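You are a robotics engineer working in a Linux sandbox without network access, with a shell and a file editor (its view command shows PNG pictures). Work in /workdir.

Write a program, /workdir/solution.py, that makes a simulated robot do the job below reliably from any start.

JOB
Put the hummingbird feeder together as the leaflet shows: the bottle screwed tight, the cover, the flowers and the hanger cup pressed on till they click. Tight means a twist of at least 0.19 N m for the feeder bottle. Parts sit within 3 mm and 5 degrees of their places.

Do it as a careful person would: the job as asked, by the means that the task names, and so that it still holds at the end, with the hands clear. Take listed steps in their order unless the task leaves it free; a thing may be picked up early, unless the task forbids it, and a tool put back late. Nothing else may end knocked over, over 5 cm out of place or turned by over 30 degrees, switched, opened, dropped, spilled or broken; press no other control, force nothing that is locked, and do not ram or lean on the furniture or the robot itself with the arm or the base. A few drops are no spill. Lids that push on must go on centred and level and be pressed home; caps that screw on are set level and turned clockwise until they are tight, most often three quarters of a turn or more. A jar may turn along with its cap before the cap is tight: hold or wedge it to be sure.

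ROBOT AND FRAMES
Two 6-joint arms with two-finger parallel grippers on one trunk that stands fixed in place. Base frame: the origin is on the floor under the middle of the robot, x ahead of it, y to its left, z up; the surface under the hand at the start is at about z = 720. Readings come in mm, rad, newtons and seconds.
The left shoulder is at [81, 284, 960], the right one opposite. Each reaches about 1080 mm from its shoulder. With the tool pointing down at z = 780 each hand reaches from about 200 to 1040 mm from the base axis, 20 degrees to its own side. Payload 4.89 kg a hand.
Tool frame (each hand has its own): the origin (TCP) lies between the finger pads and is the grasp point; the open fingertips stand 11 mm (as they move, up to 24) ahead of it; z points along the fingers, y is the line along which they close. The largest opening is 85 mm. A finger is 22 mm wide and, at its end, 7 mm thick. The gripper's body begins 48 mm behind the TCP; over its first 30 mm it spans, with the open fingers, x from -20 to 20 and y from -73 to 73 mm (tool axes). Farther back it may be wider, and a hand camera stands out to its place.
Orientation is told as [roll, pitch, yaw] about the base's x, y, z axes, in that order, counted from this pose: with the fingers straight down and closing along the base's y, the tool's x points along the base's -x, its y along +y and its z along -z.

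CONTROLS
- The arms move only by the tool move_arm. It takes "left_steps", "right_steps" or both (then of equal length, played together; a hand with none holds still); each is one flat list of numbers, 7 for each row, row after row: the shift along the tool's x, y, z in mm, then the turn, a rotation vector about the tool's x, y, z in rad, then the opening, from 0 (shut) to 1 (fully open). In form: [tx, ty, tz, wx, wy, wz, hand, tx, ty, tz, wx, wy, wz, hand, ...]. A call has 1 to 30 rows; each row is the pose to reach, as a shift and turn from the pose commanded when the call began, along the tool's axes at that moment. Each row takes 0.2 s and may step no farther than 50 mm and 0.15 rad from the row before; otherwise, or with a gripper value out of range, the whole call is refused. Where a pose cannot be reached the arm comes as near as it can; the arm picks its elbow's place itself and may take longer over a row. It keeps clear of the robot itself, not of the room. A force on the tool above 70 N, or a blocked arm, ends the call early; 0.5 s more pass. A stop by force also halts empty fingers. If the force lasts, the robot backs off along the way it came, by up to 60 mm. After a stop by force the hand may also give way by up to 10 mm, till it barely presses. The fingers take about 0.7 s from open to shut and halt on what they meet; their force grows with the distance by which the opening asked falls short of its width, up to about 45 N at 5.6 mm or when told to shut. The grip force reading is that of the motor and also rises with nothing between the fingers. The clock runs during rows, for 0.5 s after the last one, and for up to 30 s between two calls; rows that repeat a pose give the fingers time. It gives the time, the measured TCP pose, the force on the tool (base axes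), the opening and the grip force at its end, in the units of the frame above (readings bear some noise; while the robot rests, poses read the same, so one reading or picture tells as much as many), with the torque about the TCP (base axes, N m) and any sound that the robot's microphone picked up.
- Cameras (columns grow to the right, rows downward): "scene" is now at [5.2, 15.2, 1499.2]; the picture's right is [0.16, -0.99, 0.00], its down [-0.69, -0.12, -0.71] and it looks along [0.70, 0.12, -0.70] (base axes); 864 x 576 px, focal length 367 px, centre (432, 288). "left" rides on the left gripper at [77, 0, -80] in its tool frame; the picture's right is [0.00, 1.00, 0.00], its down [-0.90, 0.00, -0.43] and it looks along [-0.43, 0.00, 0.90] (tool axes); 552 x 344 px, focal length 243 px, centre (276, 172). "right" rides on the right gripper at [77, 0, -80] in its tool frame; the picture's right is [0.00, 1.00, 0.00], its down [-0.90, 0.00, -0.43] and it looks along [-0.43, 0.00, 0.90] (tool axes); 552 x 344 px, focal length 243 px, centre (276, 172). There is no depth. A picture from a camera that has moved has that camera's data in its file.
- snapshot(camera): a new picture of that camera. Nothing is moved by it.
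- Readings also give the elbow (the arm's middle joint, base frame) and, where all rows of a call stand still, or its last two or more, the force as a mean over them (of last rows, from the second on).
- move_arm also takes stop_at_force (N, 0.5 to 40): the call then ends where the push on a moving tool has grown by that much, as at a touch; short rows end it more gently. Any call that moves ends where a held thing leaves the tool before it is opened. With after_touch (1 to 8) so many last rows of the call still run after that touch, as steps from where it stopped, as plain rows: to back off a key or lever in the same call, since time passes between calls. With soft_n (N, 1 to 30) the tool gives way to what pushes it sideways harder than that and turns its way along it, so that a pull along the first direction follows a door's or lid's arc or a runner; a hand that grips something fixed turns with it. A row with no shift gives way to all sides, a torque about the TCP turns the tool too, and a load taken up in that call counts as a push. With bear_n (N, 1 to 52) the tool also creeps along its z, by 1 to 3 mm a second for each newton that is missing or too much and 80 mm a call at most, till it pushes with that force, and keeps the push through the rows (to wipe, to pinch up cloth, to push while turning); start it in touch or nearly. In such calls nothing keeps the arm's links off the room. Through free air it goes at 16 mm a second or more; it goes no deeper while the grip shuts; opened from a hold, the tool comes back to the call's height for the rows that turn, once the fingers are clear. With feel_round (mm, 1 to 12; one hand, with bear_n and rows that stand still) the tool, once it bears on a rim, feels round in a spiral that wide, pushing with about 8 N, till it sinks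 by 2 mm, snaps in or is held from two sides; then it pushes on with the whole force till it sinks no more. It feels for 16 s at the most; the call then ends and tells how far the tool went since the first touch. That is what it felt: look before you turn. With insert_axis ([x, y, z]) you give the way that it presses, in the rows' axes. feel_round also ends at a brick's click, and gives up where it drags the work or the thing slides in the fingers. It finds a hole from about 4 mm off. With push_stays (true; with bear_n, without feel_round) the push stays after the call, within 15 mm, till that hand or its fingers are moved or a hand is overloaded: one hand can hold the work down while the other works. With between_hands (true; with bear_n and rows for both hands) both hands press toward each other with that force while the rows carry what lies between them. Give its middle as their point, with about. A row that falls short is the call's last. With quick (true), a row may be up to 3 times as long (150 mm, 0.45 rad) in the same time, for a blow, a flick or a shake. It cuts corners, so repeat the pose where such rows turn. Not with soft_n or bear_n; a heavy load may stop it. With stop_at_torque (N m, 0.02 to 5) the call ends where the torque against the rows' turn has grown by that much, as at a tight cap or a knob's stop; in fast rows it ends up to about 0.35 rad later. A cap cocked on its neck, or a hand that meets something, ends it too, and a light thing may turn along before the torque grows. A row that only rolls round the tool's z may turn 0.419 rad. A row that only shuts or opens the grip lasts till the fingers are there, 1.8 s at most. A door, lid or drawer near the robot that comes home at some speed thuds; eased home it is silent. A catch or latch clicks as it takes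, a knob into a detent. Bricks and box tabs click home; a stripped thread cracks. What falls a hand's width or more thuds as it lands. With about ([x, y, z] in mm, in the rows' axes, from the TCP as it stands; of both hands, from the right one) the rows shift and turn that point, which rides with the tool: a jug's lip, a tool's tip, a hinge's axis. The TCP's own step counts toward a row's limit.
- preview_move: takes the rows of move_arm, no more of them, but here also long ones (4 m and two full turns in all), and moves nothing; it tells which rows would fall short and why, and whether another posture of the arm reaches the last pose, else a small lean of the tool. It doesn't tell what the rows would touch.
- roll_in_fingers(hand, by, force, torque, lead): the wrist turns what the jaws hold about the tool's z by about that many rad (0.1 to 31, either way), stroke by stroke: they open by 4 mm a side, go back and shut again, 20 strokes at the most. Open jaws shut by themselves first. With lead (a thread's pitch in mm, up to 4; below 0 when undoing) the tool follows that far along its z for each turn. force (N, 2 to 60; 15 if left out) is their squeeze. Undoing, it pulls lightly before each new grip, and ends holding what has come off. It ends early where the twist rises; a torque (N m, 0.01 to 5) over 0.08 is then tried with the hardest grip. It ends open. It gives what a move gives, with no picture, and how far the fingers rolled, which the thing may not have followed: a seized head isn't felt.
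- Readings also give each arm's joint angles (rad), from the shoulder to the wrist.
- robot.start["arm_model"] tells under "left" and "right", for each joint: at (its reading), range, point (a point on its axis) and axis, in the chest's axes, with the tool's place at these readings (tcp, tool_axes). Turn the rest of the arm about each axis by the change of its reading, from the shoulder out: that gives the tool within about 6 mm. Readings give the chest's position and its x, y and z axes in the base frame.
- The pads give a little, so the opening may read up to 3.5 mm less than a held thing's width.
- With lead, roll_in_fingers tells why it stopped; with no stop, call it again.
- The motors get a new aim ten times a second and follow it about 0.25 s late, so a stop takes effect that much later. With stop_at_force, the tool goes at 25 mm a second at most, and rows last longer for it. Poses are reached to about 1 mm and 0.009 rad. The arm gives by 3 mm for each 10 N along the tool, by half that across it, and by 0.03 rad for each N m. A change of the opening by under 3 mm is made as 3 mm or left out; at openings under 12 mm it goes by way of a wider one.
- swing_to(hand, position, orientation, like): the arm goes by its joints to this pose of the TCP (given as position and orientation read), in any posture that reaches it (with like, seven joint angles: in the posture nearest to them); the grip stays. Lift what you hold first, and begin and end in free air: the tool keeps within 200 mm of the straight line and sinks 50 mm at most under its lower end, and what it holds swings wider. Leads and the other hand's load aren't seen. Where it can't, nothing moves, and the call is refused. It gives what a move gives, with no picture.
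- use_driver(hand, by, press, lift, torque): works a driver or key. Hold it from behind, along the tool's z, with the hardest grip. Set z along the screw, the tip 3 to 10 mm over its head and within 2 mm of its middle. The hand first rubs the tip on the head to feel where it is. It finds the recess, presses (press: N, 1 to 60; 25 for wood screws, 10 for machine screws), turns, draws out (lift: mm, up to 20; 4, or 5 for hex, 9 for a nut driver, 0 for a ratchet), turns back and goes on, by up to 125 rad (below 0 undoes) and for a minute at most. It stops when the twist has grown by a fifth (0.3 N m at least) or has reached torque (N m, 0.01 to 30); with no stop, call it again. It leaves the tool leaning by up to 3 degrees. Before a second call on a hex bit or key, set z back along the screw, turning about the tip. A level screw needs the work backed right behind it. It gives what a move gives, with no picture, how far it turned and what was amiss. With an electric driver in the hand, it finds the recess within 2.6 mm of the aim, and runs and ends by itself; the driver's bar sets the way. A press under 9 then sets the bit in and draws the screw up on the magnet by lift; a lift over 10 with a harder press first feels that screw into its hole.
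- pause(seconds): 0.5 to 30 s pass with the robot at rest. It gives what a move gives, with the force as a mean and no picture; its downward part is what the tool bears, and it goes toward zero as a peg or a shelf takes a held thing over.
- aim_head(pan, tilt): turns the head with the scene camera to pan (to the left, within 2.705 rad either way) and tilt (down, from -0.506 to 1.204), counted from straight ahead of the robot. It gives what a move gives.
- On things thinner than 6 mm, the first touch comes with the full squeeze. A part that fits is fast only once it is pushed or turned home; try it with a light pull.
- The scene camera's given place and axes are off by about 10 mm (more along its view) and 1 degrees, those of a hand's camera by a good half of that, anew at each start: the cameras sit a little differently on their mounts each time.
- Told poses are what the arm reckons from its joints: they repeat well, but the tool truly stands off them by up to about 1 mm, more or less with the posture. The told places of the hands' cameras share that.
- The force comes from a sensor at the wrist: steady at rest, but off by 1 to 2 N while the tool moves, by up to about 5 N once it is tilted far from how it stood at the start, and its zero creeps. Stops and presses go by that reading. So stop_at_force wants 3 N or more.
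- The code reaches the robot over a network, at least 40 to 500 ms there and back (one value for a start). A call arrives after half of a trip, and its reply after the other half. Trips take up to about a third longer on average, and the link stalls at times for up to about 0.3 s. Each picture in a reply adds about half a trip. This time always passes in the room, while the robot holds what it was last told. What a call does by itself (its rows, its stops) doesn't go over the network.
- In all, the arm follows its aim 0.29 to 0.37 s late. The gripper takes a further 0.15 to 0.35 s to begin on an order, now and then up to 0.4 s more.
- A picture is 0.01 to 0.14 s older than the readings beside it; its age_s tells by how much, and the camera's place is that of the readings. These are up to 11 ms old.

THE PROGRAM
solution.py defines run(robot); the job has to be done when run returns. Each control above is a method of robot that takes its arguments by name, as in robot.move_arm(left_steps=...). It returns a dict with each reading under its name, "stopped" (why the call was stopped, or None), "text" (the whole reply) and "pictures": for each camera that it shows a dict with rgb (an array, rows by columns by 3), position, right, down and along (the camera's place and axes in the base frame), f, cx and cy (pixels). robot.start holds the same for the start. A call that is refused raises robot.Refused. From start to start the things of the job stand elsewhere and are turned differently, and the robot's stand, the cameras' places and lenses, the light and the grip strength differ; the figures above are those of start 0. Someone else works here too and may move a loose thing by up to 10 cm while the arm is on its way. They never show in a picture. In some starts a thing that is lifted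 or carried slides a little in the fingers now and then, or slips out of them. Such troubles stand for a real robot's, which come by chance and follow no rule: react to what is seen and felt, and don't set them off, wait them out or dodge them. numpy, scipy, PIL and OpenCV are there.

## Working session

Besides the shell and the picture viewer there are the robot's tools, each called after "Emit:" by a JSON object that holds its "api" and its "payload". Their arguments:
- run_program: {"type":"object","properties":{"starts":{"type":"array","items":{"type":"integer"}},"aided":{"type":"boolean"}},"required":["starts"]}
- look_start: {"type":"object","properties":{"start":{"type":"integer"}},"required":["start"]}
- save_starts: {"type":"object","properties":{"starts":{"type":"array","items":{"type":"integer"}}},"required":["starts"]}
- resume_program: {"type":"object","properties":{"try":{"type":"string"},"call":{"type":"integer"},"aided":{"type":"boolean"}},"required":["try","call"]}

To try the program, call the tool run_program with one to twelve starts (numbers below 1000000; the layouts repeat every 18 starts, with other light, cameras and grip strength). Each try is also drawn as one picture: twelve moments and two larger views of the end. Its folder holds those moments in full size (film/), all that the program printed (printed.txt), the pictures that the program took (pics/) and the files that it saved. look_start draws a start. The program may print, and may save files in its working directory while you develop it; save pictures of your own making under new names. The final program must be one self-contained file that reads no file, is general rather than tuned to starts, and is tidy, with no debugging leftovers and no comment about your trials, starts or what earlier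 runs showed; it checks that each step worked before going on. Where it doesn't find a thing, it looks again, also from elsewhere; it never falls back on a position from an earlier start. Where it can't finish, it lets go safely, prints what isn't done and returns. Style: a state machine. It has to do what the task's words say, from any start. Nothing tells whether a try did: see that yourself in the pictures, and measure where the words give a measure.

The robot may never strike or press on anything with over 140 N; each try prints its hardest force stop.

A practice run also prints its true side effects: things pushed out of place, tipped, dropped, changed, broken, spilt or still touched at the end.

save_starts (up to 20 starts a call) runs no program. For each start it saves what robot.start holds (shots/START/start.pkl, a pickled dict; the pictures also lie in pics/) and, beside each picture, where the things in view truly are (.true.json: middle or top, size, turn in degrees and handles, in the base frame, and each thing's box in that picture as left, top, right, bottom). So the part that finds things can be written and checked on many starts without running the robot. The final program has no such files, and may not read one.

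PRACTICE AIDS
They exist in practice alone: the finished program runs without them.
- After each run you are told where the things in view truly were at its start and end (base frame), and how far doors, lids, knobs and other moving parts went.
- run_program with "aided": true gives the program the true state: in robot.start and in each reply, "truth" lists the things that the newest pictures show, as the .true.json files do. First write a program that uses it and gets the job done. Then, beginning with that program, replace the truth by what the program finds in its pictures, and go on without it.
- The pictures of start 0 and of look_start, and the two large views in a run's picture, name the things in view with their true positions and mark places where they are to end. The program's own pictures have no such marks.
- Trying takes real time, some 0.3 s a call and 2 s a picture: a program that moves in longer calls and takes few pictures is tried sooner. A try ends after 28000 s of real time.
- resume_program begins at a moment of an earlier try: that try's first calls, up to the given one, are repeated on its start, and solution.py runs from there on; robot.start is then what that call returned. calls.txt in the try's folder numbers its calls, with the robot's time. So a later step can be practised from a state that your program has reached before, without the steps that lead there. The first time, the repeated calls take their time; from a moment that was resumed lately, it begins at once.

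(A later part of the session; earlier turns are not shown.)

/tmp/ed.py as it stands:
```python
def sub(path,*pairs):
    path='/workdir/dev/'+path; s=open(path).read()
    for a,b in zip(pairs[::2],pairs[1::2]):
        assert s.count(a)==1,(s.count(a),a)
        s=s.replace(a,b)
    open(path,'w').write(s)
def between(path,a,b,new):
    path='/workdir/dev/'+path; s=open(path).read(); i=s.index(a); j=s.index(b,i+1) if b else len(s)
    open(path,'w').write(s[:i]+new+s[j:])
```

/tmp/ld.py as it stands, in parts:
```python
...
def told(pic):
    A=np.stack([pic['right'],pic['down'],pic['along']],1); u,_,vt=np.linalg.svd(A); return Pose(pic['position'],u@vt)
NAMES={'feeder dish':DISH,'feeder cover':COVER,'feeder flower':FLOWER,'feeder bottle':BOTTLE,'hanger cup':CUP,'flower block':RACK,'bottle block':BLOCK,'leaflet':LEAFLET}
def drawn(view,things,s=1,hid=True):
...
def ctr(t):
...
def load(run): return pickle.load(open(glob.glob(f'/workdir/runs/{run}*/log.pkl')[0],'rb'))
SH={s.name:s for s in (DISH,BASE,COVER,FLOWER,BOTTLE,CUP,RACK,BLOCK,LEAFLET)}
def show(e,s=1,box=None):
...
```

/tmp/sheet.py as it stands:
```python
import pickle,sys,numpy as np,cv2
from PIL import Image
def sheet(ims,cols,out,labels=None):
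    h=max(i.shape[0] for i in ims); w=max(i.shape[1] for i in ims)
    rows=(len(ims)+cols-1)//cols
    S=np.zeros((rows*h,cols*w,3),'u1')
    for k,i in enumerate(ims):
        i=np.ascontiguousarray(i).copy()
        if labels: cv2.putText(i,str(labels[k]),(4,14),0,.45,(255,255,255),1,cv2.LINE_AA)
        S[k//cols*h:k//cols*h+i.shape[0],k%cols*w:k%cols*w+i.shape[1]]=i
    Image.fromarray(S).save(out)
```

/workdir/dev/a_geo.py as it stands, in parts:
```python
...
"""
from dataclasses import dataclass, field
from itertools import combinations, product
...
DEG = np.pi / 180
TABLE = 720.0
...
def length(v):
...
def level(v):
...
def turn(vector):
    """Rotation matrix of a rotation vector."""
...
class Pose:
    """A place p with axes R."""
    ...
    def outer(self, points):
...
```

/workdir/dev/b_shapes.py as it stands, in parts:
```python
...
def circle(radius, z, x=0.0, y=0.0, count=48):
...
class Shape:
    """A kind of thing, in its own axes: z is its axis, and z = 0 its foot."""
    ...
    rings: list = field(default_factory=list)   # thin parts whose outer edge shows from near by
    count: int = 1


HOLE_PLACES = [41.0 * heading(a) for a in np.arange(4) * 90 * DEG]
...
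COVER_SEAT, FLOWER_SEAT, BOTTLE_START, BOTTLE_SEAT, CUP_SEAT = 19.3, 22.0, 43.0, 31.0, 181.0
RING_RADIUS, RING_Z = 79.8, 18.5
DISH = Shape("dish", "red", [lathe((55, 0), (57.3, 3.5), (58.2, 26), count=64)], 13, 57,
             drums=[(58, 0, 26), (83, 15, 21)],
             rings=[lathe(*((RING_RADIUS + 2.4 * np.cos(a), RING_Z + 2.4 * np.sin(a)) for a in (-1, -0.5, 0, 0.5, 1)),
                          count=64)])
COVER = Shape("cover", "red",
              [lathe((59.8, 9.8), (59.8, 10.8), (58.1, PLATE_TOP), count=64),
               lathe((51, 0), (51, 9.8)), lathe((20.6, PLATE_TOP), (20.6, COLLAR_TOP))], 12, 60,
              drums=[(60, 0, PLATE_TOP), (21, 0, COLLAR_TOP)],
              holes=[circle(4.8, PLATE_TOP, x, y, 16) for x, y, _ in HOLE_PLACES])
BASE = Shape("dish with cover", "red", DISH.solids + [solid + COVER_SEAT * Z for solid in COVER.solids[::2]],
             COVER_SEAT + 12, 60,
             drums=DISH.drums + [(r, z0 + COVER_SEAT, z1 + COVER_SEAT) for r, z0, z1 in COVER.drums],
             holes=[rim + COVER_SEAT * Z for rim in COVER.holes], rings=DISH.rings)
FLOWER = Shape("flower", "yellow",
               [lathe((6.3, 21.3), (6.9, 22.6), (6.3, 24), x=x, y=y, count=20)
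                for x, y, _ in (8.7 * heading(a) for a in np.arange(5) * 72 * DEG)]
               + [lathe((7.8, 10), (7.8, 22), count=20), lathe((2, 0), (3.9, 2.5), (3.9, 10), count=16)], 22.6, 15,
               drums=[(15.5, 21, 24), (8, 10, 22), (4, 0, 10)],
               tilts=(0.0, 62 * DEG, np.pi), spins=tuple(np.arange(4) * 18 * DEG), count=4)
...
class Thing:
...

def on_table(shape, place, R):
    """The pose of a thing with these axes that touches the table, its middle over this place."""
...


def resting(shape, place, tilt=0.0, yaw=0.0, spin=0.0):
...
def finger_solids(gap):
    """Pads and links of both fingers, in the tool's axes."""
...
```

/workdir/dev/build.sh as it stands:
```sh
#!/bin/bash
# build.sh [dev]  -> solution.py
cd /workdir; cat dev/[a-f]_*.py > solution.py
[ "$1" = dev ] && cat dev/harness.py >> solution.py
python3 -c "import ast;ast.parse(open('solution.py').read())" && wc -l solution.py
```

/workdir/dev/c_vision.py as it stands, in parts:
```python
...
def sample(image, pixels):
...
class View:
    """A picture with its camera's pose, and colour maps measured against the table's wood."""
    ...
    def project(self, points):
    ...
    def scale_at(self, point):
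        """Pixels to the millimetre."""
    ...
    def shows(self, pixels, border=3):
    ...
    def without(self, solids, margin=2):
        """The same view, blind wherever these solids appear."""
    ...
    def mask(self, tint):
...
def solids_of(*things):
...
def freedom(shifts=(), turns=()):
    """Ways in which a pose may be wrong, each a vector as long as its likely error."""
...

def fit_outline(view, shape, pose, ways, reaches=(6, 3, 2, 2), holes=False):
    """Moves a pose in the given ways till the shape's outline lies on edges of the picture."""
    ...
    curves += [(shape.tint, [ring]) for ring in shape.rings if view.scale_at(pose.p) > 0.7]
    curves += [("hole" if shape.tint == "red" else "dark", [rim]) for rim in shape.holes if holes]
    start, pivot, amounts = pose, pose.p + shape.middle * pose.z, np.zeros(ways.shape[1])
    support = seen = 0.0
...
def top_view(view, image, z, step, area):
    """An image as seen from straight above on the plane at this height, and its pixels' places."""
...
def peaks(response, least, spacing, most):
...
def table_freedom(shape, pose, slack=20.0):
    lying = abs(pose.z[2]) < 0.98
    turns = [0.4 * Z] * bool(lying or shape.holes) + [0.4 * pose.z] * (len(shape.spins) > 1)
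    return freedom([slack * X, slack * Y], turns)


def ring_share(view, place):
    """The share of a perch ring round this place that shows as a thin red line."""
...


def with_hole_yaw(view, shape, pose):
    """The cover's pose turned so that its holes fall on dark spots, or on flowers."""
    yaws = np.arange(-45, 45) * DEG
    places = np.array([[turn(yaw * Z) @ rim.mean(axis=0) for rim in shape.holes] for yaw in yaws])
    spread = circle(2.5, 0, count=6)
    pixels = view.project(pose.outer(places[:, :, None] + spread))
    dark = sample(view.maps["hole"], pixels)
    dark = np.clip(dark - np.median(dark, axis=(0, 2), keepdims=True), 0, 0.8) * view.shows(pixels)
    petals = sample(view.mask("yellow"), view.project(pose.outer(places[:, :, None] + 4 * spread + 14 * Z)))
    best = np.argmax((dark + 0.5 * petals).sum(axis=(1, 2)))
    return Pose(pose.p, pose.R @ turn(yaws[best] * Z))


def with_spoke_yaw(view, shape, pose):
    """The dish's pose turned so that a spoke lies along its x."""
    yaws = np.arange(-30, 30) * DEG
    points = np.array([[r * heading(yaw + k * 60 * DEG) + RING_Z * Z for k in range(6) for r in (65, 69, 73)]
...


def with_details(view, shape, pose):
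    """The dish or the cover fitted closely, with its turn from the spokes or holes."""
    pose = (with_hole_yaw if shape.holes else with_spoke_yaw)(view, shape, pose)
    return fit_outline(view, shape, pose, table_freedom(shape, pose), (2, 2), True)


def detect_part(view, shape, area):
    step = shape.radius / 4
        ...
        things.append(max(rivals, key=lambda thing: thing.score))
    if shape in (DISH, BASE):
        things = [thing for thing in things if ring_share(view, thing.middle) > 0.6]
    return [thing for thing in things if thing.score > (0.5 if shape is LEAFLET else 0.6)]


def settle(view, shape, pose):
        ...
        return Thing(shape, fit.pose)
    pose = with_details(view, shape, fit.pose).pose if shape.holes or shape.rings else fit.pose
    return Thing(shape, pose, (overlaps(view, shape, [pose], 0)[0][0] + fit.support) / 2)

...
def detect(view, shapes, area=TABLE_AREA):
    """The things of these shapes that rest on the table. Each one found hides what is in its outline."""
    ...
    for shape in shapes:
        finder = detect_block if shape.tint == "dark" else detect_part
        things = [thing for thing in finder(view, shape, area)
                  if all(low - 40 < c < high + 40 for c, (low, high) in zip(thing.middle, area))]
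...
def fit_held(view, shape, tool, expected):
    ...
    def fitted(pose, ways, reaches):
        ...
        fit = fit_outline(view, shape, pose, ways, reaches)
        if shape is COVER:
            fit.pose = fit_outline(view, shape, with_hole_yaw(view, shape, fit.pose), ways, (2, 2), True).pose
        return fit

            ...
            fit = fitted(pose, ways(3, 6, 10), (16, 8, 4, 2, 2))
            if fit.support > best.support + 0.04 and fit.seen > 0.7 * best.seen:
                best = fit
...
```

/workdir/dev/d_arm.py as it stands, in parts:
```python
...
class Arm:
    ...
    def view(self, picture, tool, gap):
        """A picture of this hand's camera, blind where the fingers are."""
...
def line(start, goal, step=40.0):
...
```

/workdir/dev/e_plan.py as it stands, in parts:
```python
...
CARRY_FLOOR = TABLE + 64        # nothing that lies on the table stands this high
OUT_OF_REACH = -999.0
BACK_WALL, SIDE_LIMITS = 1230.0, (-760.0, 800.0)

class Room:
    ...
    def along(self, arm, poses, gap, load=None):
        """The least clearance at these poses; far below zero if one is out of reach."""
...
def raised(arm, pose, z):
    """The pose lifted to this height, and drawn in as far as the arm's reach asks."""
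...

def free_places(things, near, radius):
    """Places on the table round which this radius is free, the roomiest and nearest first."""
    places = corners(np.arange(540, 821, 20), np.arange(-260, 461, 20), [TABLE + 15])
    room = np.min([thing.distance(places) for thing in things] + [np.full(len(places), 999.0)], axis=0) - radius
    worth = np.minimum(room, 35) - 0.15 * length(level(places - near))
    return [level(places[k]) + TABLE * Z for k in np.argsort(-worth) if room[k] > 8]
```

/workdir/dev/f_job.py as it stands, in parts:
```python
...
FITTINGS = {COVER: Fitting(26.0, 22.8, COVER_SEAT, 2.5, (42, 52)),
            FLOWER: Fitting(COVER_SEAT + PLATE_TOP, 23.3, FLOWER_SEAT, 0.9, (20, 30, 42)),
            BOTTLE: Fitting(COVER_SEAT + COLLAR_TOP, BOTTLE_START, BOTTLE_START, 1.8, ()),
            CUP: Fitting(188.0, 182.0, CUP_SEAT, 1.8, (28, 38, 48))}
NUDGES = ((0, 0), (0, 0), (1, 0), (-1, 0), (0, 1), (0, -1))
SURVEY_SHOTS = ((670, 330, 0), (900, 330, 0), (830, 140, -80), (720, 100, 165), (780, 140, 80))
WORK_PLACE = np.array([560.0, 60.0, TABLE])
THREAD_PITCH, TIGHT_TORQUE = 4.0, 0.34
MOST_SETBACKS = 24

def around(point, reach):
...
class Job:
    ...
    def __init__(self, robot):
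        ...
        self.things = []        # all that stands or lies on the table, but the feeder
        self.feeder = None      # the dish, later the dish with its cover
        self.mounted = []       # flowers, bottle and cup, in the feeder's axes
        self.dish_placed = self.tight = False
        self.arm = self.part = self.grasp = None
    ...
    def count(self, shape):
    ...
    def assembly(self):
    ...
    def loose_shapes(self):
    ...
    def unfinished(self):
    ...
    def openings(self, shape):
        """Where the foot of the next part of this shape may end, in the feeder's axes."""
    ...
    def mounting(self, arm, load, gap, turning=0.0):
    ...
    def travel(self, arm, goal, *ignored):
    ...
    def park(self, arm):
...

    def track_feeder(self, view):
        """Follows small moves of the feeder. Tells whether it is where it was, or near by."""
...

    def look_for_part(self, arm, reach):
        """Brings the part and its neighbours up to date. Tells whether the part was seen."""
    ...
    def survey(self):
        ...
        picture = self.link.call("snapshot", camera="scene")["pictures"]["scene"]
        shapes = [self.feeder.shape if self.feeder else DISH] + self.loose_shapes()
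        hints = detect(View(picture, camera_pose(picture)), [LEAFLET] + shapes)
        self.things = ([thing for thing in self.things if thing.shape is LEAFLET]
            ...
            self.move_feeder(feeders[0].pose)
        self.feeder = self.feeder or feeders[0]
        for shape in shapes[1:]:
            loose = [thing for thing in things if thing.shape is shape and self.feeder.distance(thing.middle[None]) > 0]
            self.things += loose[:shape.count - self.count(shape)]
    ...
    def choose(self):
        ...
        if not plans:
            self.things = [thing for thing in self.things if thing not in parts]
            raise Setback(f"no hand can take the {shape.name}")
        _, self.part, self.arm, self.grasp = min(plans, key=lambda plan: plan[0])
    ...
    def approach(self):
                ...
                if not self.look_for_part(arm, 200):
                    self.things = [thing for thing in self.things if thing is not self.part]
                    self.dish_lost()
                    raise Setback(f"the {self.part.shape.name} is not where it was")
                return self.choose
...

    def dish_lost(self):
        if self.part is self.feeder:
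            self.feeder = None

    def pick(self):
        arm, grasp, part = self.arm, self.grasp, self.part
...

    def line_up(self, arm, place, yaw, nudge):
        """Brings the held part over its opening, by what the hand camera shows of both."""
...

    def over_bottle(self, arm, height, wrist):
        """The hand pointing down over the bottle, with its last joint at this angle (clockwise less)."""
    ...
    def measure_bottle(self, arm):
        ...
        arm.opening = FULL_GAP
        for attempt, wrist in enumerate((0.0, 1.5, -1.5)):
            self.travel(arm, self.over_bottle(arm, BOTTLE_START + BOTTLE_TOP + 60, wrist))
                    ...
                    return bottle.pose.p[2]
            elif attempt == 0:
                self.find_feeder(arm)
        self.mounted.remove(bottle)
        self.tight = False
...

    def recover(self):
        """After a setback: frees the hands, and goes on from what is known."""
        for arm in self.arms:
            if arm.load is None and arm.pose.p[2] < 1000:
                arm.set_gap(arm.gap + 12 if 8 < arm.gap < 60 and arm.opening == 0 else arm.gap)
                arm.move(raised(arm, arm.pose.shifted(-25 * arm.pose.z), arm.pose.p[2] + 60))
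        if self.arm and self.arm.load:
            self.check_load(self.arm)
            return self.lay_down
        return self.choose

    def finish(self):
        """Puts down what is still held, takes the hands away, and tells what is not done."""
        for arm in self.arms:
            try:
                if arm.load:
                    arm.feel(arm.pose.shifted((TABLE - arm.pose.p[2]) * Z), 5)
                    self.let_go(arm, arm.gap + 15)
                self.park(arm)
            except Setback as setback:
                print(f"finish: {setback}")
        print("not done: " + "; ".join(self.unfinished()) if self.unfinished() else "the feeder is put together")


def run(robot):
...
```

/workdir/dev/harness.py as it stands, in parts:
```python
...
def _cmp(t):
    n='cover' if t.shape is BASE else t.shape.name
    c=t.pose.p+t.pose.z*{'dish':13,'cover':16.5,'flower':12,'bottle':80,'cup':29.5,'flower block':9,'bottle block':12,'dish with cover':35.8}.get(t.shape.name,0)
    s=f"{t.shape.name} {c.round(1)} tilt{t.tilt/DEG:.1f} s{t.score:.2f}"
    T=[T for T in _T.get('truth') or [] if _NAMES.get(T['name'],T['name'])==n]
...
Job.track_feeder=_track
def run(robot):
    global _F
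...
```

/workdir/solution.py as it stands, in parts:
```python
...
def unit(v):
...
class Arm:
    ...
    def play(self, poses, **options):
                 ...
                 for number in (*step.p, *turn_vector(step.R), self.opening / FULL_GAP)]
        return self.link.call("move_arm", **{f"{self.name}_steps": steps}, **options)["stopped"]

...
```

View /tmp/o.png

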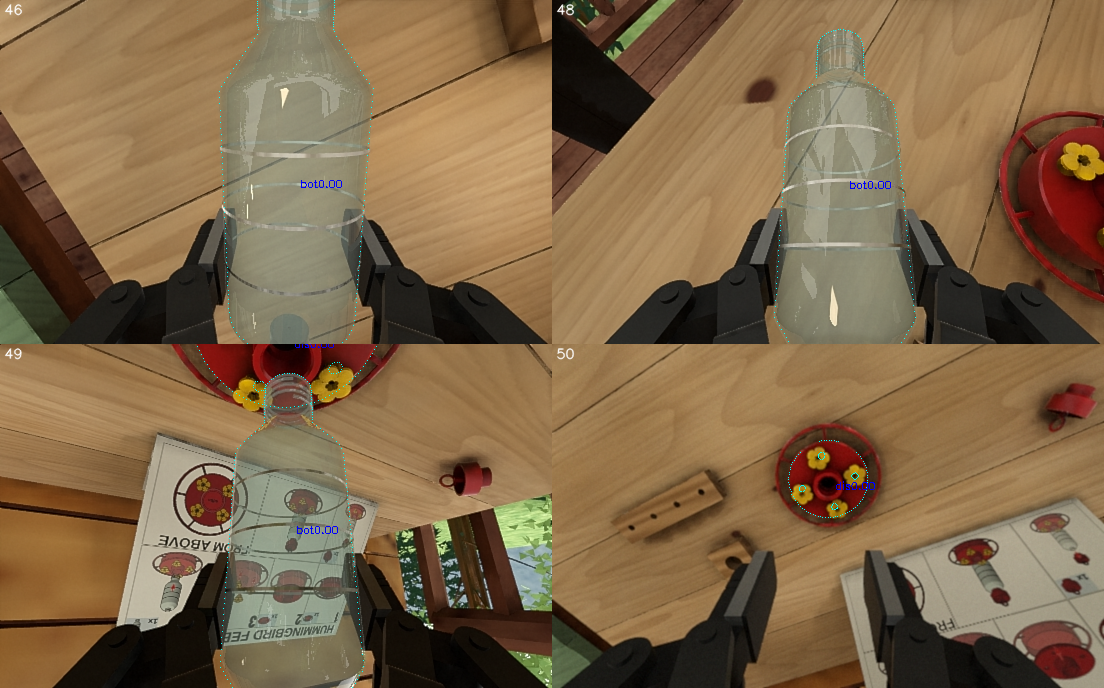

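```bash
cd /workdir; python3 - <<'E'
exec(open('/tmp/ed.py').read())
sub('a_geo.py','from dataclasses import dataclass, field','from dataclasses import dataclass, field, replace')
between('b_shapes.py','BASE = Shape(','FLOWER = Shape(','')
sub('b_shapes.py','''    count: int = 1
''','''    flowers: list = field(default_factory=list)     # poses of flowers that sit on it
    count: int = 1
''','''def on_table(''','''def feeder_shape(mounted):
    """The dish with the cover and the flowers that are on it."""
    if not mounted:
        return DISH
    flowers = [thing.pose for thing in mounted if thing.shape is FLOWER]
    return replace(DISH, solids=DISH.solids + [solid + COVER_SEAT * Z for solid in COVER.solids[::2]],
                   holes=[rim + COVER_SEAT * Z for rim, place in zip(COVER.holes, HOLE_PLACES)
                          if all(length(level(flower.p) - place) > 10 for flower in flowers)], flowers=flowers)


def on_table(''')
sub('c_vision.py','''for rim in shape.holes if holes]
''','''for rim in shape.holes if details]
    curves += [("yellow", solids_of(Thing(FLOWER, flower))) for flower in shape.flowers if details]
''','reaches=(6, 3, 2, 2), holes=False','reaches=(6, 3, 2, 2), details=False',
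'bool(lying or shape.holes)','bool(lying or shape.holes or shape.flowers)',
'''    if shape in (DISH, BASE):
        things = [thing for thing in things if ring_share(view, thing.middle) > 0.6]
''','','''pose = with_details(view, shape, fit.pose).pose if shape.holes or shape.rings else fit.pose''',
'''pose = with_details(view, shape, fit.pose).pose if shape.holes else fit.pose''',
'''        finder = detect_block if shape.tint == "dark" else detect_part
''','''        finder = detect_block if shape.tint == "dark" else detect_feeder if shape.rings else detect_part
''')
between('c_vision.py','def ring_share','def with_spoke_yaw','''def with_hole_yaw(view, shape, pose):
    """The pose turned, by as little as will do, till holes fall on dark spots and flowers on yellow ones."""
    yaws = np.arange(-180, 180) * DEG if shape.flowers else np.arange(-45, 45) * DEG
    turns = np.array([pose.R @ turn(yaw * Z) for yaw in yaws])
    evidence = -0.1 * np.abs(yaws)
    for rim in shape.holes:
        pixels = view.project(pose.p + (rim + rim.mean(axis=0)) / 2 @ turns.transpose(0, 2, 1))
        dark = sample(view.maps["hole"], pixels)
        evidence += np.mean(np.clip(dark - np.median(dark), 0, 0.8) * view.shows(pixels), axis=1)
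    for flower in shape.flowers:
        pixels = view.project(pose.p + flower.outer(circle(10, 23, count=16)) @ turns.transpose(0, 2, 1))
        evidence += np.mean(sample(view.mask("yellow"), pixels), axis=1)
    return Pose(pose.p, turns[np.argmax(evidence)])


''')
sub('c_vision.py','''    pose = (with_hole_yaw if shape.holes else with_spoke_yaw)(view, shape, pose)
''','''    pose = with_spoke_yaw(view, pose) if shape is DISH else with_hole_yaw(view, shape, pose)
''','def with_spoke_yaw(view, shape, pose)','def with_spoke_yaw(view, pose)','''def detect_part(''','''def detect_feeder(view, shape, area):
    """The dish, whatever sits on it, is found by its perch ring: a thin red line."""
    step = 2.5
    top, shown, places = top_view(view, view.maps["red"], TABLE + RING_Z, step,
                                  [(low - 90, high + 90) for low, high in area])
    lines = np.clip((top - cv2.GaussianBlur(top, (0, 0), 3)) / 0.12, 0, 1) * shown
    radii = step * np.hypot(*np.mgrid[-36:37, -36:37])
    ring = (np.abs(radii - RING_RADIUS) < 2.2).astype(np.float32)
    response = cv2.filter2D(lines.astype(np.float32), -1, ring / ring.sum(), borderType=cv2.BORDER_CONSTANT)
    things = []
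    for index in peaks(response, 0.25, 15, 3):
        pose = resting(shape, places[index])
        fit = fit_outline(view, shape, pose, table_freedom(DISH, pose), (4, 2, 2))
        if fit.seen > 0.3 and fit.support > 0.35:
            score = 0.3 + (min(response[index], 0.7) + fit.support) / 2.5
            things.append(Thing(shape, with_details(view, shape, fit.pose).pose, score))
    return things


def detect_part(''')
E
cat > /tmp/t13.py <<'E'
exec(open('/tmp/ld.py').read().replace('DISH,BASE,','DISH,'))
M=pickle.load(open('/tmp/mounts2.pkl','rb'))
for s in (19,22,25,28,31,32,44,48):
    L=pickle.load(open(f'/workdir/runs/016_start{s}/log.pkl','rb')); out=[]
    D=[T for e in L for T in e['truth'] if T['name']=='feeder dish'][0]
    for e in L:
        h=e['cam']
        if h=='scene': v=View(e['pic'],told(e['pic']))
        else:
            tool=Pose(*e['pose'][h]); v=View(e['pic'],tool@Pose(*M[s,h][:2]),M[s,h][2]).without([tool.outer(x) for x in finger_solids(85)],3)
        vis=v.shows(v.project(level(np.array(D['centre']))+circle(80,738))).mean()
        r=detect(v,[DISH])
        if r or vis>.3: out.append(f"{h[0]}{vis:.1f}:"+(f"{r[0].score:.2f}/{length(ctr(r[0])-D['centre']):.1f}" if r else 'MISS'))
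    print(s,' '.join(out))
E
sed -i 's/DISH,BASE,/DISH,/' /tmp/ld.py; time python3 /tmp/t13.py
```

```text
19 s1.0:0.93/15.7 l1.0:0.81/2.1 l0.5:0.77/1.6 l0.4:0.80/0.8 l1.0:0.83/1.8 l1.0:0.91/0.4 r1.0:0.84/3.7 r0.8:0.81/1.2 r0.7:0.87/2.2
22 s1.0:0.86/28.2 l0.6:0.71/10.0 l1.0:0.76/4.8 l0.8:0.78/6.4 r0.8:0.83/3.4 r1.0:0.79/2.2 r0.8:0.88/0.6 r1.0:0.84/2.0 r1.0:0.94/0.5 r0.5:0.78/1.1
25 s1.0:0.76/21.1 l1.0:0.84/1.3 l0.4:0.83/0.2 l0.4:0.83/0.6 l1.0:0.79/0.8 l1.0:0.95/0.5 l0.6:0.88/0.4 r0.7:0.77/3.5 r0.3:MISS r1.0:0.78/2.7 r0.9:0.82/2.5 r0.7:0.82/0.2 r0.5:0.77/0.1
28 s1.0:0.93/5.5 l0.8:0.86/2.0 l0.8:0.83/0.5 l0.8:0.89/1.1 l1.0:0.84/2.2 l1.0:0.90/0.2 l0.4:0.71/0.7 l1.0:0.91/0.8 r0.5:0.71/3.8 r0.4:0.73/3.0 r1.0:0.78/2.8 r1.0:0.78/0.8 r0.4:0.73/0.2
31 s1.0:0.83/17.9 l0.5:0.74/6.4 l1.0:0.80/2.4 l1.0:0.77/3.0 l1.0:0.87/2.3 l1.0:0.91/0.6 l0.8:0.89/0.6 r0.5:0.74/5.7 r1.0:0.75/1.1 r1.0:0.78/1.7 r1.0:0.82/1.3 r0.6:0.80/1.2 r0.7:0.86/1.0
32 s1.0:0.81/18.5 l0.8:0.86/1.7 l0.7:0.84/2.2 l0.7:0.88/0.8 l1.0:0.79/1.7 l1.0:0.91/0.5 l0.5:0.81/0.9 r0.5:0.72/7.6 r0.5:0.72/5.0 r1.0:0.78/1.8 r1.0:0.77/1.5 r0.4:0.72/1.6
44 s1.0:0.91/2.9 l1.0:0.76/3.2 l1.0:0.74/0.4 l1.0:0.92/0.6 r0.8:0.81/6.3 r0.6:0.77/0.3 r0.7:0.78/3.3 r0.7:0.81/0.4
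48 s1.0:0.64/35.8 l0.5:0.81/2.4 l1.0:0.82/0.8 l1.0:0.81/1.6 l1.0:0.82/1.6 l1.0:0.94/0.5 l0.4:0.77/0.3 r0.3:MISS r1.0:0.76/1.9 r1.0:0.82/1.8 r1.0:0.83/0.7 r0.3:0.63/1.1
real	0m5.917s
user	0m5.733s
sys	0m0.344s
```

```bash
cd /workdir; python3 - <<'E'
exec(open('/tmp/ed.py').read())
sub('f_job.py','''        self.feeder = None      # the dish, later the dish with its cover
        self.mounted = []       # flowers, bottle and cup, in the feeder's axes
''','''        self.feeder = None      # the dish; once the cover is on, its x points to a hole
        self.mounted = []       # the parts on the dish, in its axes
''','''        if shape is COVER:
            return int(self.feeder is not None and self.feeder.shape is BASE)
''','')
between('f_job.py','    def track_feeder','    def look_for_part','''    def without_top(self, view):
        return view.without(solids_of(*[thing for thing in self.assembly() if thing.shape in (BOTTLE, CUP)]), 3)

    def track_feeder(self, view, slack=8.0):
        """Follows small moves of the feeder. False if its place is in plain view and it isn't there."""
        view, shape = self.without_top(view), feeder_shape(self.mounted)
        ways = freedom([slack * X, slack * Y])
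        reach = int(np.clip(slack * view.scale_at(self.feeder.middle), 4, 12))
        fit = fit_outline(view, shape, self.feeder.pose, ways, (reach, 4, 2))
        if fit.seen < 0.15:
            return None
        if fit.support < 0.35:
            return False
        turned = with_details(view, shape, fit.pose, slack)
        kept = fit_outline(view, shape, fit.pose, table_freedom(shape, fit.pose, slack), (3, 2), True)
        self.feeder.pose = (turned if turned.support > kept.support + 0.02 or shape is DISH else kept).pose
        return True

    def spot_feeder(self, view):
        """Tells whether the feeder shows anywhere round its last place, and takes its new one."""
        found = detect(self.without_known(view), [feeder_shape(self.mounted)], around(self.feeder.middle, 200))
        if found:
            self.move_feeder(found[0].pose)
        return bool(found)

    def move_feeder(self, pose):
        """Takes a new pose of the feeder, with the least turn that looks the same."""
        period = {0: 60, 1: 90}.get(len(self.mounted), 90 if self.count(FLOWER) == 4 else 360) * DEG
        old = bearing(self.feeder.pose.x)
        self.feeder.pose = Pose(pose.p, turn((old + wrapped(bearing(pose.x) - old, period)) * Z))

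    def vantages(self, arm, view, hover, rise):
        """Poses near the hover, from which the camera sees the feeder past the load; the best first."""
        ring = self.feeder.pose.outer(np.vstack([circle(RING_RADIUS, RING_Z), circle(50, 30)]))
        ahead, room = unit(level(hover.x + 2 * hover.z * (abs(hover.z[2]) < 0.8))), self.room(arm)
        options = []
        for back, side in product((0, -60, 60, -120, 120, -180), (0, -70, 70, -135, 135)):
            pose = hover.shifted(back * ahead + side * np.cross(Z, ahead) + (rise + 30 * bool(back or side)) * Z)
            shown = view.shows(view.project((arm.pose @ pose.inverse()).outer(ring))).mean()
            options.append((min(shown, 0.85) - np.hypot(back, side) / 450, pose))
        return [pose for _, pose in sorted(options, key=lambda option: -option[0])
                if pose.p[0] > TABLE_AREA[0][0] + 70 and room.along(arm, [pose], arm.gap, arm.load) > 12]

    def watch_feeder(self, arm, hover):
        """Measures where the feeder is, with the hand that holds a part; if it has gone, looks from higher up."""
        view = arm.look().without(solids_of(arm.held), 3)
        for rise, choice in ((0, 0), (170, 0), (0, 0), (240, 3), (0, 1)):
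            poses = self.vantages(arm, view, hover(), rise)
            if len(poses) > choice:
                self.travel(arm, poses[choice])
                view = self.look_at_load(arm)
                if rise:
                    self.spot_feeder(view)
                elif self.track_feeder(view):
                    return
        raise Setback("the feeder is not where it was")

''')
sub('f_job.py','''        shapes = [self.feeder.shape if self.feeder else DISH] + self.loose_shapes()
''','''        shapes = [feeder_shape(self.mounted)] + self.loose_shapes()
''','''        self.feeder = self.feeder or feeders[0]
''','''        self.feeder = self.feeder or feeders[0]
        self.dish_placed |= is_good_place(self.feeder.pose.p, [thing for thing in things if thing is not feeders[0]])
''','''                    self.things = [thing for thing in self.things if thing is not self.part]
                    self.dish_lost()
''','','''    def dish_lost(self):
        if self.part is self.feeder:
            self.feeder = None

''','','''            self.things = [thing for thing in self.things if thing not in parts]
''','')
between('f_job.py','    def line_up','    def over_bottle','''    def line_up(self, arm, tool_at):
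        """Brings the held part just over its opening, by what the hand camera shows of both."""
        shape, missed = arm.load.shape, FITTINGS[arm.load.shape].missed
        for _ in range(3):
            self.watch_feeder(arm, lambda: tool_at(missed + 24))
            self.travel(arm, tool_at(missed + 10))
            if self.track_feeder(self.look_at_load(arm), 3.0 if shape is FLOWER else 0.3) is not False:
                return arm.move(tool_at(missed + 4))
        raise Setback(f"the {shape.name} could not be lined up")

    def push_in(self, arm, tool_at):
        """Lowers the held part and presses it home. Tells whether it went in."""
        shape, fitting, clicks = arm.load.shape, FITTINGS[arm.load.shape], self.link.clicks

        def height():
            return arm.held.pose.p[2] - TABLE

        for force in (4, 7):
            if height() > fitting.entered + 1.5:
                arm.feel(tool_at(fitting.entered - 5), force, 2.0)
        forces = [10] * int(height() > fitting.entered + 1.5 or shape is BOTTLE) + list(fitting.forces)
        for force in forces:
            if self.link.clicks == clicks and (force == 10 or height() < fitting.entered + 5):
                arm.press(force)
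        arm.press(2, 6)
        self.check_load(arm)
        if self.link.clicks > clicks or (shape is BOTTLE and abs(height() - fitting.seated) < 4):
            return True
        if shape is FLOWER and abs(height() - fitting.missed) < 6:
            sight = arm.held.pose.p - (arm.pose @ arm.mount).p
            touching = arm.held.pose.shifted(sight * (fitting.missed - height()) / sight[2])
            arm.load = Thing(shape, arm.pose.inverse() @ touching)
        return False

    def mount(self):
        """Brings the held part into its opening and presses it till it clicks."""
        arm = self.arm
        shape, fitting = arm.load.shape, FITTINGS[arm.load.shape]
        pose = self.mounting(arm, arm.load, self.grasp.width + 8, turning=0.5)[1]
        if pose is None:
            raise Setback(f"the {shape.name} can't be brought to its place from this grasp")
        place = min(self.openings(shape), key=lambda place: length(self.feeder.pose.outer(place) - pose.p))
        tool = pose @ arm.load.pose.inverse()
        for dx, dy in NUDGES:
            nudge = fitting.play * turn(bearing(tool.y) * Z) @ (dy, dx, 0)

            def tool_at(height):
                upright = turn_onto(tool.R @ arm.load.pose.z, Z) @ tool.R
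                foot = self.feeder.pose.outer(level(place) + height * Z) + nudge
                return Pose(foot - upright @ arm.load.pose.p, upright)

            self.line_up(arm, tool_at)
            if self.push_in(arm, tool_at):
                break
            arm.move(tool_at(fitting.missed + 12))
        else:
            raise Setback(f"the {shape.name} did not go in")
        R = turn(bearing(arm.held.pose.x) * Z)
        if shape is COVER:
            self.feeder.pose = Pose(self.feeder.pose.p, R)
        self.mounted.append(Thing(shape, Pose(place, self.feeder.pose.R.T @ R)))
        print(f"the {shape.name} is {'in the collar' if shape is BOTTLE else 'on: it clicked'}")
        self.let_go(arm, self.grasp.width + (10 if shape is FLOWER else 18))
        return self.choose

''')
sub('f_job.py','''            elif attempt == 0:
                self.find_feeder(arm)
''','''            else:
                self.spot_feeder(view)
''','for attempt, wrist in enumerate((0.0, 1.5, -1.5)):','for wrist in (0.0, 1.5, -1.5):')
between('f_job.py','    def recover','def run(robot)','''    def recover(self):
        """After a setback: frees the hands, puts down what they hold, and looks at everything anew."""
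        for arm in self.arms:
            if arm.load is None and arm.pose.p[2] < 1000:
                arm.set_gap(arm.gap + 12 if 8 < arm.gap < 60 and arm.opening == 0 else arm.gap)
                arm.move(raised(arm, arm.pose.shifted(-25 * arm.pose.z), arm.pose.p[2] + 60))
        if self.arm and self.arm.load:
            self.check_load(self.arm)
            self.lay_down()
        return self.survey

    def finish(self):
        """Puts down what is still held, takes the hands away, and tells what is not done."""
        for arm in self.arms:
            try:
                if arm.load:
                    self.lay_down()
                self.park(arm)
            except Setback as setback:
                print(f"finish: {setback}")
        print("not done: " + "; ".join(self.unfinished()) if self.unfinished() else "the feeder is put together")


''')
sub('c_vision.py','def with_details(view, shape, pose):','def with_details(view, shape, pose, slack=20.0):',
 'table_freedom(shape, pose), (2, 2), True)\n\n\ndef detect_feeder','table_freedom(shape, pose, slack), (2, 2), True)\n\n\ndef detect_feeder',
 'if fit.support > best.support + 0.04 and','if fit.support > 1.12 * best.support and')
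between('e_plan.py','def free_places',None,'''def free_places(things, near, radius):
    """Places on the table round which this radius is free, the roomiest and nearest first."""
    places = corners(np.arange(540, 821, 20), np.arange(-260, 461, 20), [TABLE + 15])
    room = np.min([thing.distance(places) for thing in things] + [np.full(len(places), 999.0)], axis=0) - radius
    worth = np.minimum(room, 35) - 0.15 * length(level(places - near))
    return [level(places[k]) + TABLE * Z for k in np.argsort(-worth) if room[k] > 8]


def is_good_place(place, things):
    """Whether the dish stands about as well where it is as it would anywhere else."""
    better = free_places(things, WORK_PLACE, 90)
    return not better or (place[0] > 530 and all(thing.distance(place[None] + 15 * Z) > 100 for thing in things)
                          and length(place - WORK_PLACE) < length(better[0] - WORK_PLACE) + 40)


''')
sub('f_job.py','WORK_PLACE = np.array([560.0, 60.0, TABLE])\n','')
sub('e_plan.py','OUT_OF_REACH = -999.0\n','WORK_PLACE = np.array([560.0, 60.0, TABLE])\nOUT_OF_REACH = -999.0\n')
sub('harness.py',"n='cover' if t.shape is BASE else t.shape.name","n=t.shape.name")
E
sed -i 's/f"{t.shape.name} {c.round(1)}/f"{t.shape.name} {c.round(0)}/' dev/harness.py
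sed -i "s/hand): the force on the tool changed.\*\/\//hand): the force on the tool changed[a-z ,.]*\/\//" /tmp/tr; dev/build.sh dev; grep -n "BASE" solution.py
```

```text
1818 solution.py
```

Emit:
{"api": "run_program", "payload": {"starts": [20,0], "aided": true}}

```text
start 20: the program ran to its end; ended at 709 s after 301 calls; force stops 0; side effects: none; picture: runs/020_start20/film.png
truly, at the start (base frame, mm): feeder dish middle [791.0, 122.0, 733.0], turned -118.0 degrees; feeder cover middle [582.0, 233.0, 736.0], turned 150.0 degrees; feeder flower middle [627.0, 14.0, 732.0], turned -56.0 degrees; feeder flower middle [912.0, -231.0, 732.0], turned -18.0 degrees; feeder flower middle [763.0, -250.0, 732.0], turned -86.0 degrees; feeder flower middle [613.0, -238.0, 732.0], turned -41.0 degrees; feeder bottle middle [833.0, -338.0, 748.0], turned 65.0 degrees; hanger cup middle [796.0, 435.0, 744.0], turned -42.0 degrees; flower block middle [675.0, -165.0, 729.0], turned -90.0 degrees
truly, at the end (base frame, mm): feeder dish middle [741.0, 99.0, 733.0], turned -143.0 degrees; feeder cover middle [741.0, 99.0, 756.0], turned 157.0 degrees; feeder flower middle [702.0, 84.0, 754.0], turned -58.0 degrees; feeder flower middle [756.0, 61.0, 754.0], turned -58.0 degrees; feeder flower middle [725.0, 137.0, 754.0], turned -70.0 degrees; feeder flower middle [779.0, 114.0, 754.0], turned 100.0 degrees; feeder bottle middle [741.0, 99.0, 831.0], turned -158.0 degrees; hanger cup middle [741.0, 99.0, 931.0], turned 165.0 degrees
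the cover is on: it clicked
pick: the flower is not between the fingers
the flower is on: it clicked
the flower is on: it clicked
the flower is on: it clicked
the flower is on: it clicked
the bottle is in the collar
the bottle took 3.0 turns and 0.36 N m; it stands +2.4 mm off its seat
the cup is on: it clicked
the feeder is put together

start 0: the program ran to its end; ended at 698 s after 258 calls; force stops 0; side effects: none; picture: runs/020_start0/film.png
truly, at the start (base frame, mm): feeder dish middle [889.0, 127.0, 733.0], turned -84.0 degrees; feeder cover middle [624.0, 499.0, 736.0], turned 126.0 degrees; feeder flower middle [762.0, 29.0, 732.0], turned 82.0 degrees; feeder flower middle [931.0, -176.0, 732.0], turned 179.0 degrees; feeder flower middle [880.0, -151.0, 732.0], turned -11.0 degrees; feeder flower middle [672.0, -232.0, 732.0], turned 130.0 degrees; feeder bottle middle [685.0, 131.0, 748.0], turned -125.0 degrees; hanger cup middle [800.0, 313.0, 744.0], turned -146.0 degrees; flower block middle [725.0, -115.0, 729.0], turned -90.0 degrees; bottle block middle [860.0, -70.0, 732.0], turned -90.0 degrees
truly, at the end (base frame, mm): feeder dish middle [545.0, 38.0, 733.0], turned -104.0 degrees; feeder cover middle [545.0, 38.0, 756.0], turned 107.0 degrees; feeder flower middle [526.0, 1.0, 754.0], turned 57.0 degrees; feeder flower middle [508.0, 57.0, 754.0], turned 160.0 degrees; feeder flower middle [581.0, 19.0, 754.0], turned 34.0 degrees; feeder flower middle [564.0, 74.0, 754.0], turned 133.0 degrees; feeder bottle middle [545.0, 38.0, 831.0], turned -156.0 degrees; hanger cup middle [545.0, 38.0, 931.0], turned 165.0 degrees
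the cover is on: it clicked
the flower is on: it clicked
the flower is on: it clicked
the flower is on: it clicked
the flower is on: it clicked
the bottle is in the collar
the bottle took 3.0 turns and 0.34 N m; it stands +2.1 mm off its seat
the cup is on: it clicked
the feeder is put together
```

```bash
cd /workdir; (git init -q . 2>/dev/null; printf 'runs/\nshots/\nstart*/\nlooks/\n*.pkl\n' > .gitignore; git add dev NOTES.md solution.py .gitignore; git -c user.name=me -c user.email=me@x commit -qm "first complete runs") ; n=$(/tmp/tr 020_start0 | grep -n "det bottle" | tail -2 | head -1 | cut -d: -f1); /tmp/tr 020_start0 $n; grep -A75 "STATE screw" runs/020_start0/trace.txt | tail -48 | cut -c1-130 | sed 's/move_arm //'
```

```text
pic 41 det bottle [686. 131. 748.] tilt90.0 s0.87 ERR[ 0.5 -0.3 -0.5] truetilt90
STATE pick cpu47
166 t422.4 right n13 {'saf': 7} p[659.2, 148.7, 747.9] F[0.5, 0.7, -0.1] Tz-0.06 gap72.8 
pic 42 held bottle [657. 150. 828.] tilt89.8 s0.80 ERR[-0.7 0.4 3.2] truetilt90 seen0.49 surp3.7 dfoot [ 0.9 0.3 -3.1] dang 0.3 foot [722.7 104.3 827.9]
STATE mount cpu47
pic 44 held bottle [ 501. -136. 906.] tilt0.4 s0.64 ERR[-1.9 -2. 1.6] truetilt1 seen0.49 surp0.4 dfoot [ 0.2 -0.1 0.1] dang 0.2 foot [ 501.6 -136.2 825.6]
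pic 44 feeder True dish [543. 39. 733.] tilt0.0 s0.00 ERR[ 0.6 -0.5 0. ] truetilt0 yaw-25.5 off x124.81 y129.07 z105.6
pic 45 held bottle [544. 40. 864.] tilt1.1 s0.68 ERR[-1.4 -0.5 2.6] truetilt0 seen0.50 surp1.6 dfoot [ 0.2 -0.3 -1.4] dang 1.3 foot [542.7 38.2 783.6]
pic 45 feeder True dish [542. 39. 733.] tilt0.0 s0.00 ERR[ 0.4 -0.2 0. ] truetilt0 yaw-25.4 off x-0.02 y0.66 z63.6
177 t445.3 right n11 {'saf': 4} p[543.8, 39.2, 882.9] F[0.0, -1.4, -0.4] Tz0.13 gap55.2 STOP 5 
178 t447.6 right n9 {'saf': 7} p[543.9, 39.4, 875.8] F[1.4, -0.7, 1.3] Tz0.19 gap55.2 STOP 7 
179 t450.7 right n10 {'bear_n': 10} p[544.3, 39.5, 875.5] F[-0.3, 0.5, 10.3] Tz0.11 gap55.2 
180 t453.1 right n6 {'bear_n': 2} p[544.2, 39.1, 875.6] F[1.3, -1.2, 0.9] Tz0.21 gap55.2 
PRINT the bottle is in the collar
STATE choose cpu48
STATE screw cpu48
pic 46 feeder True dish [544. 39. 733.] tilt0.0 s0.00 ERR[-0.3 0.4 0. ] truetilt0 yaw-25.2 
189 t482.0 right n10 {'saf': 5} p[489.5, 19.5, 776.9] F[0.7, -1.2, 0.6] Tz0.18 gap0.0 STOP 9 
190 t485.1 right n10 {'bear_n': 18, 'push_stays': True} p[489.2, 19.4, 776.7] F[-0.5, -3.2, 17.9] Tz0.18 gap0.0 
pic 47 feeder True dish [544. 40. 733.] tilt0.0 s0.00 ERR[-0.2 -0.4 0. ] truetilt0 yaw-25.3 
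193 t496.0 left n20 {'saf': 8} p[543.1, 39.7, 889.0] F[-0.6, 0.1, 0.7] Tz0.02 gap72.5 
195 t509.5 left n30 {'stop_at_torque': 0.1} p[543.5, 39.8, 887.1] F[1.1, 0.3, 2.2] Tz0.04 gap55.5 
200 t533.5 left n30 {'stop_at_torque': 0.1} p[544.7, 39.7, 885.1] F[3.1, 0.7, 1.9] Tz0.04 gap54.8 
205 t559.0 left n30 {'stop_at_torque': 0.1} p[544.3, 39.7, 881.8] F[0.3, 0.4, 2.4] Tz0.05 gap55.2 
210 t583.2 left n30 {'stop_at_torque': 0.1} p[544.4, 40.0, 879.2] F[0.7, 0.4, 2.7] Tz0.06 gap56.0 
215 t602.1 left n30 {'stop_at_torque': 0.1} p[543.9, 40.3, 878.5] F[0.4, 1.3, 0.5] Tz-0.15 gap54.8 STOP 14 (left hand): the torque grew by the amount asked; th 
pic 48 feeder True dish [544. 38. 733.] tilt0.0 s0.00 ERR[0.3 0.4 0. ] truetilt0 yaw-27.5 
PRINT the bottle took 3.0 turns and 0.34 N m; it stands +2.1 mm off its seat
STATE choose cpu49
STATE approach cpu49
pic 49 det cup [801. 314. 744.] tilt92.0 s0.81 ERR[ 0.7 0.5 -0.4] truetilt92
STATE pick cpu49
238 t653.4 left n13 {'saf': 7} p[801.7, 314.3, 748.2] F[-0.5, -0.3, 0.0] Tz0.0 gap66.5 
pic 50 held cup [774. 296. 822.] tilt92.5 s0.89 ERR[-0.4 -0.2 0.7] truetilt92 seen0.66 surp1.5 dfoot [ 0.9 0.2 -0.9] dang 0.7 foot [798.2 312. 823. ]
STATE mount cpu49
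pic 52 held cup [486. 55. 993.] tilt1.1 s0.80 ERR[-2.3 0.1 0.6] truetilt1 seen0.64 surp1.0 dfoot [ 0.3 -0. -0.7] dang 1.0 foot [486.2 54.9 963.1]
pic 52 feeder True dish [544. 38. 733.] tilt0.0 s0.00 ERR[-0.3 0.4 0. ] truetilt0 yaw-27.5 off x59.82 y-1.30 z243.1
pic 53 held cup [544. 39. 947.] tilt0.3 s0.85 ERR[-2.2 0.8 0.2] truetilt0 seen0.64 surp0.3 dfoot [-0.3 -0. 0.1] dang 0.3 foot [543.9 38.8 917.7]
pic 53 feeder None dish [544. 38. 733.] tilt0.0 s0.00 ERR[-0.3 0.4 0. ] truetilt0 yaw-27.5 off x-0.09 y-0.50 z197.7
249 t675.3 left n9 {'saf': 4} p[540.9, 38.8, 936.3] F[-1.0, 1.1, -0.1] Tz-0.08 gap47.5 STOP 4 
250 t677.6 left n7 {'saf': 7} p[540.5, 38.9, 931.4] F[-0.6, 0.6, 1.5] Tz-0.02 gap47.5 STOP 7 
251 t680.7 left n10 {'bear_n': 28} p[540.1, 38.9, 930.0] F[-0.7, 1.9, 25.0] Tz0.0 gap47.5 ['heard: snap']
252 t682.9 left n6 {'bear_n': 2} p[540.6, 38.9, 930.2] F[-1.3, 0.4, 3.8] Tz0.02 gap47.5 
PRINT the cup is on: it clicked
STATE choose cpu49
STATE inspect cpu49
pic 54 feeder True dish [545. 37. 733.] tilt0.0 s0.00 ERR[-0.2 -0.6 0. ] truetilt0 yaw-27.7 
STATE finish cpu49
PRINT the feeder is put together
211 t584.9 left n1 {} p[544.3, 39.8, 878.4] F[-0.2, -0.4, 0.6] Tz0.01 gap72.5  
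212 t592.1 left n30 {} p[543.8, 39.7, 878.7] F[-0.6, -0.4, -0.4] Tz0.0 gap72.5  
213 t594.5 left n7 {} p[543.5, 39.7, 879.1] F[-0.8, -0.7, -0.2] Tz0.0 gap72.5  
214 t597.1 left n1 {} p[543.7, 39.7, 879.5] F[1.2, 0.4, 2.2] Tz0.01 gap55.2  
215 t602.1 left n30 {'stop_at_torque': 0.1} p[543.9, 40.3, 878.5] F[0.4, 1.3, 0.5] Tz-0.15 gap54.8 stopped in row 14 (lef
216 t603.9 left n3 {} p[543.9, 40.1, 878.5] F[0.5, -0.5, -0.4] Tz0.16 gap54.8  
217 t605.6 left n3 {} p[543.8, 40.0, 878.5] F[1.2, -0.5, 0.3] Tz0.16 gap54.8  
218 t607.3 left n3 {} p[544.2, 39.9, 878.4] F[0.3, -0.6, 0.1] Tz0.19 gap54.8  
219 t609.0 left n3 {} p[543.9, 39.3, 878.4] F[0.7, -1.9, 0.4] Tz0.19 gap54.8  
220 t610.7 left n3 {} p[543.9, 39.0, 878.4] F[1.1, -1.6, -0.4] Tz0.23 gap54.8  
221 t612.4 left n3 {} p[543.7, 39.2, 878.5] F[1.2, -3.5, 0.1] Tz0.31 gap54.8  
222 t614.1 left n3 {} p[543.9, 39.4, 878.4] F[1.7, -3.3, 0.1] Tz0.25 gap54.8  
223 t615.8 left n3 {} p[543.8, 39.0, 878.4] F[0.6, -2.6, 0.1] Tz0.29 gap54.8  
224 t617.5 left n3 {} p[543.6, 39.1, 878.5] F[0.7, -3.6, 0.2] Tz0.32 gap54.8  
225 t619.2 left n3 {} p[543.5, 39.2, 878.5] F[0.1, -3.4, 0.1] Tz0.34 gap54.8  
226 t621.9 left n1 {} p[543.3, 39.2, 878.4] F[-1.1, 0.4, -0.2] Tz0.01 gap72.5  
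227 t624.0 left n5 {} p[544.0, 40.5, 968.1] F[-0.1, 0.3, -0.7] Tz0.01 gap72.5  
228 t625.7 right n3 {} p[489.5, 18.8, 779.0] F[0.0, -1.4, -0.5] Tz0.11 gap0.0  
229 t627.2 right n2 {} p[489.4, 20.6, 787.2] F[0.5, -1.2, -0.2] Tz0.13 gap0.0  
230 t629.1 right n4 {} p[457.8, 8.6, 840.5] F[0.3, -0.8, -0.3] Tz0.09 gap0.0  
231 t634.8 right n23 {} p[452.4, -599.8, 1080.8] F[0.0, -0.4, 0.1] Tz-0.01 gap0.0  
232 t638.0 left n9 {} p[544.3, 39.0, 983.1] F[-0.3, 0.1, -1.0] Tz0.01 gap85.2  
   # pic 48 feeder True dish [544.  38. 733.] tilt0.0 s0.00 ERR[0.3 0.4 0. ] truetilt0 yaw-27.5 
   # PRINT the bottle took 3.0 turns and 0.34 N m; it stands +2.1 mm off its seat
   # STATE choose cpu49
   # STATE approach cpu49
234 t645.5 left n26 {} p[775.6, 294.2, 824.4] F[-0.5, 0.4, 0.8] Tz-0.07 gap66.5  
   # pic 49 det cup [801. 314. 744.] tilt92.0 s0.81 ERR[ 0.7  0.5 -0.4] truetilt92
   # STATE pick cpu49
236 t648.0 left n3 {} p[775.3, 296.3, 826.9] F[-0.5, -0.1, 0.0] Tz-0.03 gap66.5  
237 t649.7 left n3 {} p[781.9, 301.5, 801.8] F[-0.1, 0.7, 0.1] Tz-0.07 gap66.5  
238 t653.4 left n13 {'stop_at_force': 7} p[801.7, 314.3, 748.2] F[-0.5, -0.3, 0.0] Tz0.0 gap66.5  
239 t656.0 left n1 {} p[801.8, 313.8, 748.7] F[-0.6, 1.0, 2.2] Tz-0.11 gap47.5  
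240 t657.7 left n3 {} p[801.7, 313.6, 760.1] F[-0.1, 0.6, -0.4] Tz-0.09 gap47.5  
241 t659.5 left n4 {} p[774.5, 296.4, 825.8] F[0.4, 0.5, -0.8] Tz-0.05 gap47.5  
   # pic 50 held cup [774. 296. 822.] tilt92.5 s0.89 ERR[-0.4 -0.2  0.7] truetilt92 seen0.66 surp1.5 dfoot [ 0.9  0.2 -0.9] dang 0
   # STATE mount cpu49
244 t667.6 left n28 {} p[483.0, 55.8, 991.1] F[0.0, 0.7, -0.3] Tz-0.09 gap47.5  
   # pic 52 held cup [486.  55. 993.] tilt1.1 s0.80 ERR[-2.3  0.1  0.6] truetilt1 seen0.64 surp1.0 dfoot [ 0.3 -0.  -0.7] dang 1.0
   # pic 52 feeder True dish [544.  38. 733.] tilt0.0 s0.00 ERR[-0.3  0.4  0. ] truetilt0 yaw-27.5 off x59.82 y-1.30 z243.1
246 t671.2 left n9 {} p[540.9, 39.6, 945.7] F[-0.6, 0.2, 0.2] Tz0.01 gap47.5  
   # pic 53 held cup [544.  39. 947.] tilt0.3 s0.85 ERR[-2.2  0.8  0.2] truetilt0 seen0.64 surp0.3 dfoot [-0.3 -0.   0.1] dang 0.3
   # pic 53 feeder None dish [544.  38. 733.] tilt0.0 s0.00 ERR[-0.3  0.4  0. ] truetilt0 yaw-27.5 off x-0.09 y-0.50 z197.7
248 t673.5 left n3 {} p[541.2, 39.5, 940.4] F[-0.7, 0.7, 0.6] Tz-0.04 gap47.5  
249 t675.3 left n9 {'stop_at_force': 4} p[540.9, 38.8, 936.3] F[-1.0, 1.1, -0.1] Tz-0.08 gap47.5 stopped in row 4 (left h
250 t677.6 left n7 {'stop_at_force': 7} p[540.5, 38.9, 931.4] F[-0.6, 0.6, 1.5] Tz-0.02 gap47.5 stopped in row 7 (left ha
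251 t680.7 left n10 {'bear_n': 28} p[540.1, 38.9, 930.0] F[-0.7, 1.9, 25.0] Tz0.0 gap47.5  ['heard: snap']
252 t682.9 left n6 {'bear_n': 2} p[540.6, 38.9, 930.2] F[-1.3, 0.4, 3.8] Tz0.02 gap47.5  bash: git: command not found
bash: git: command not found
```

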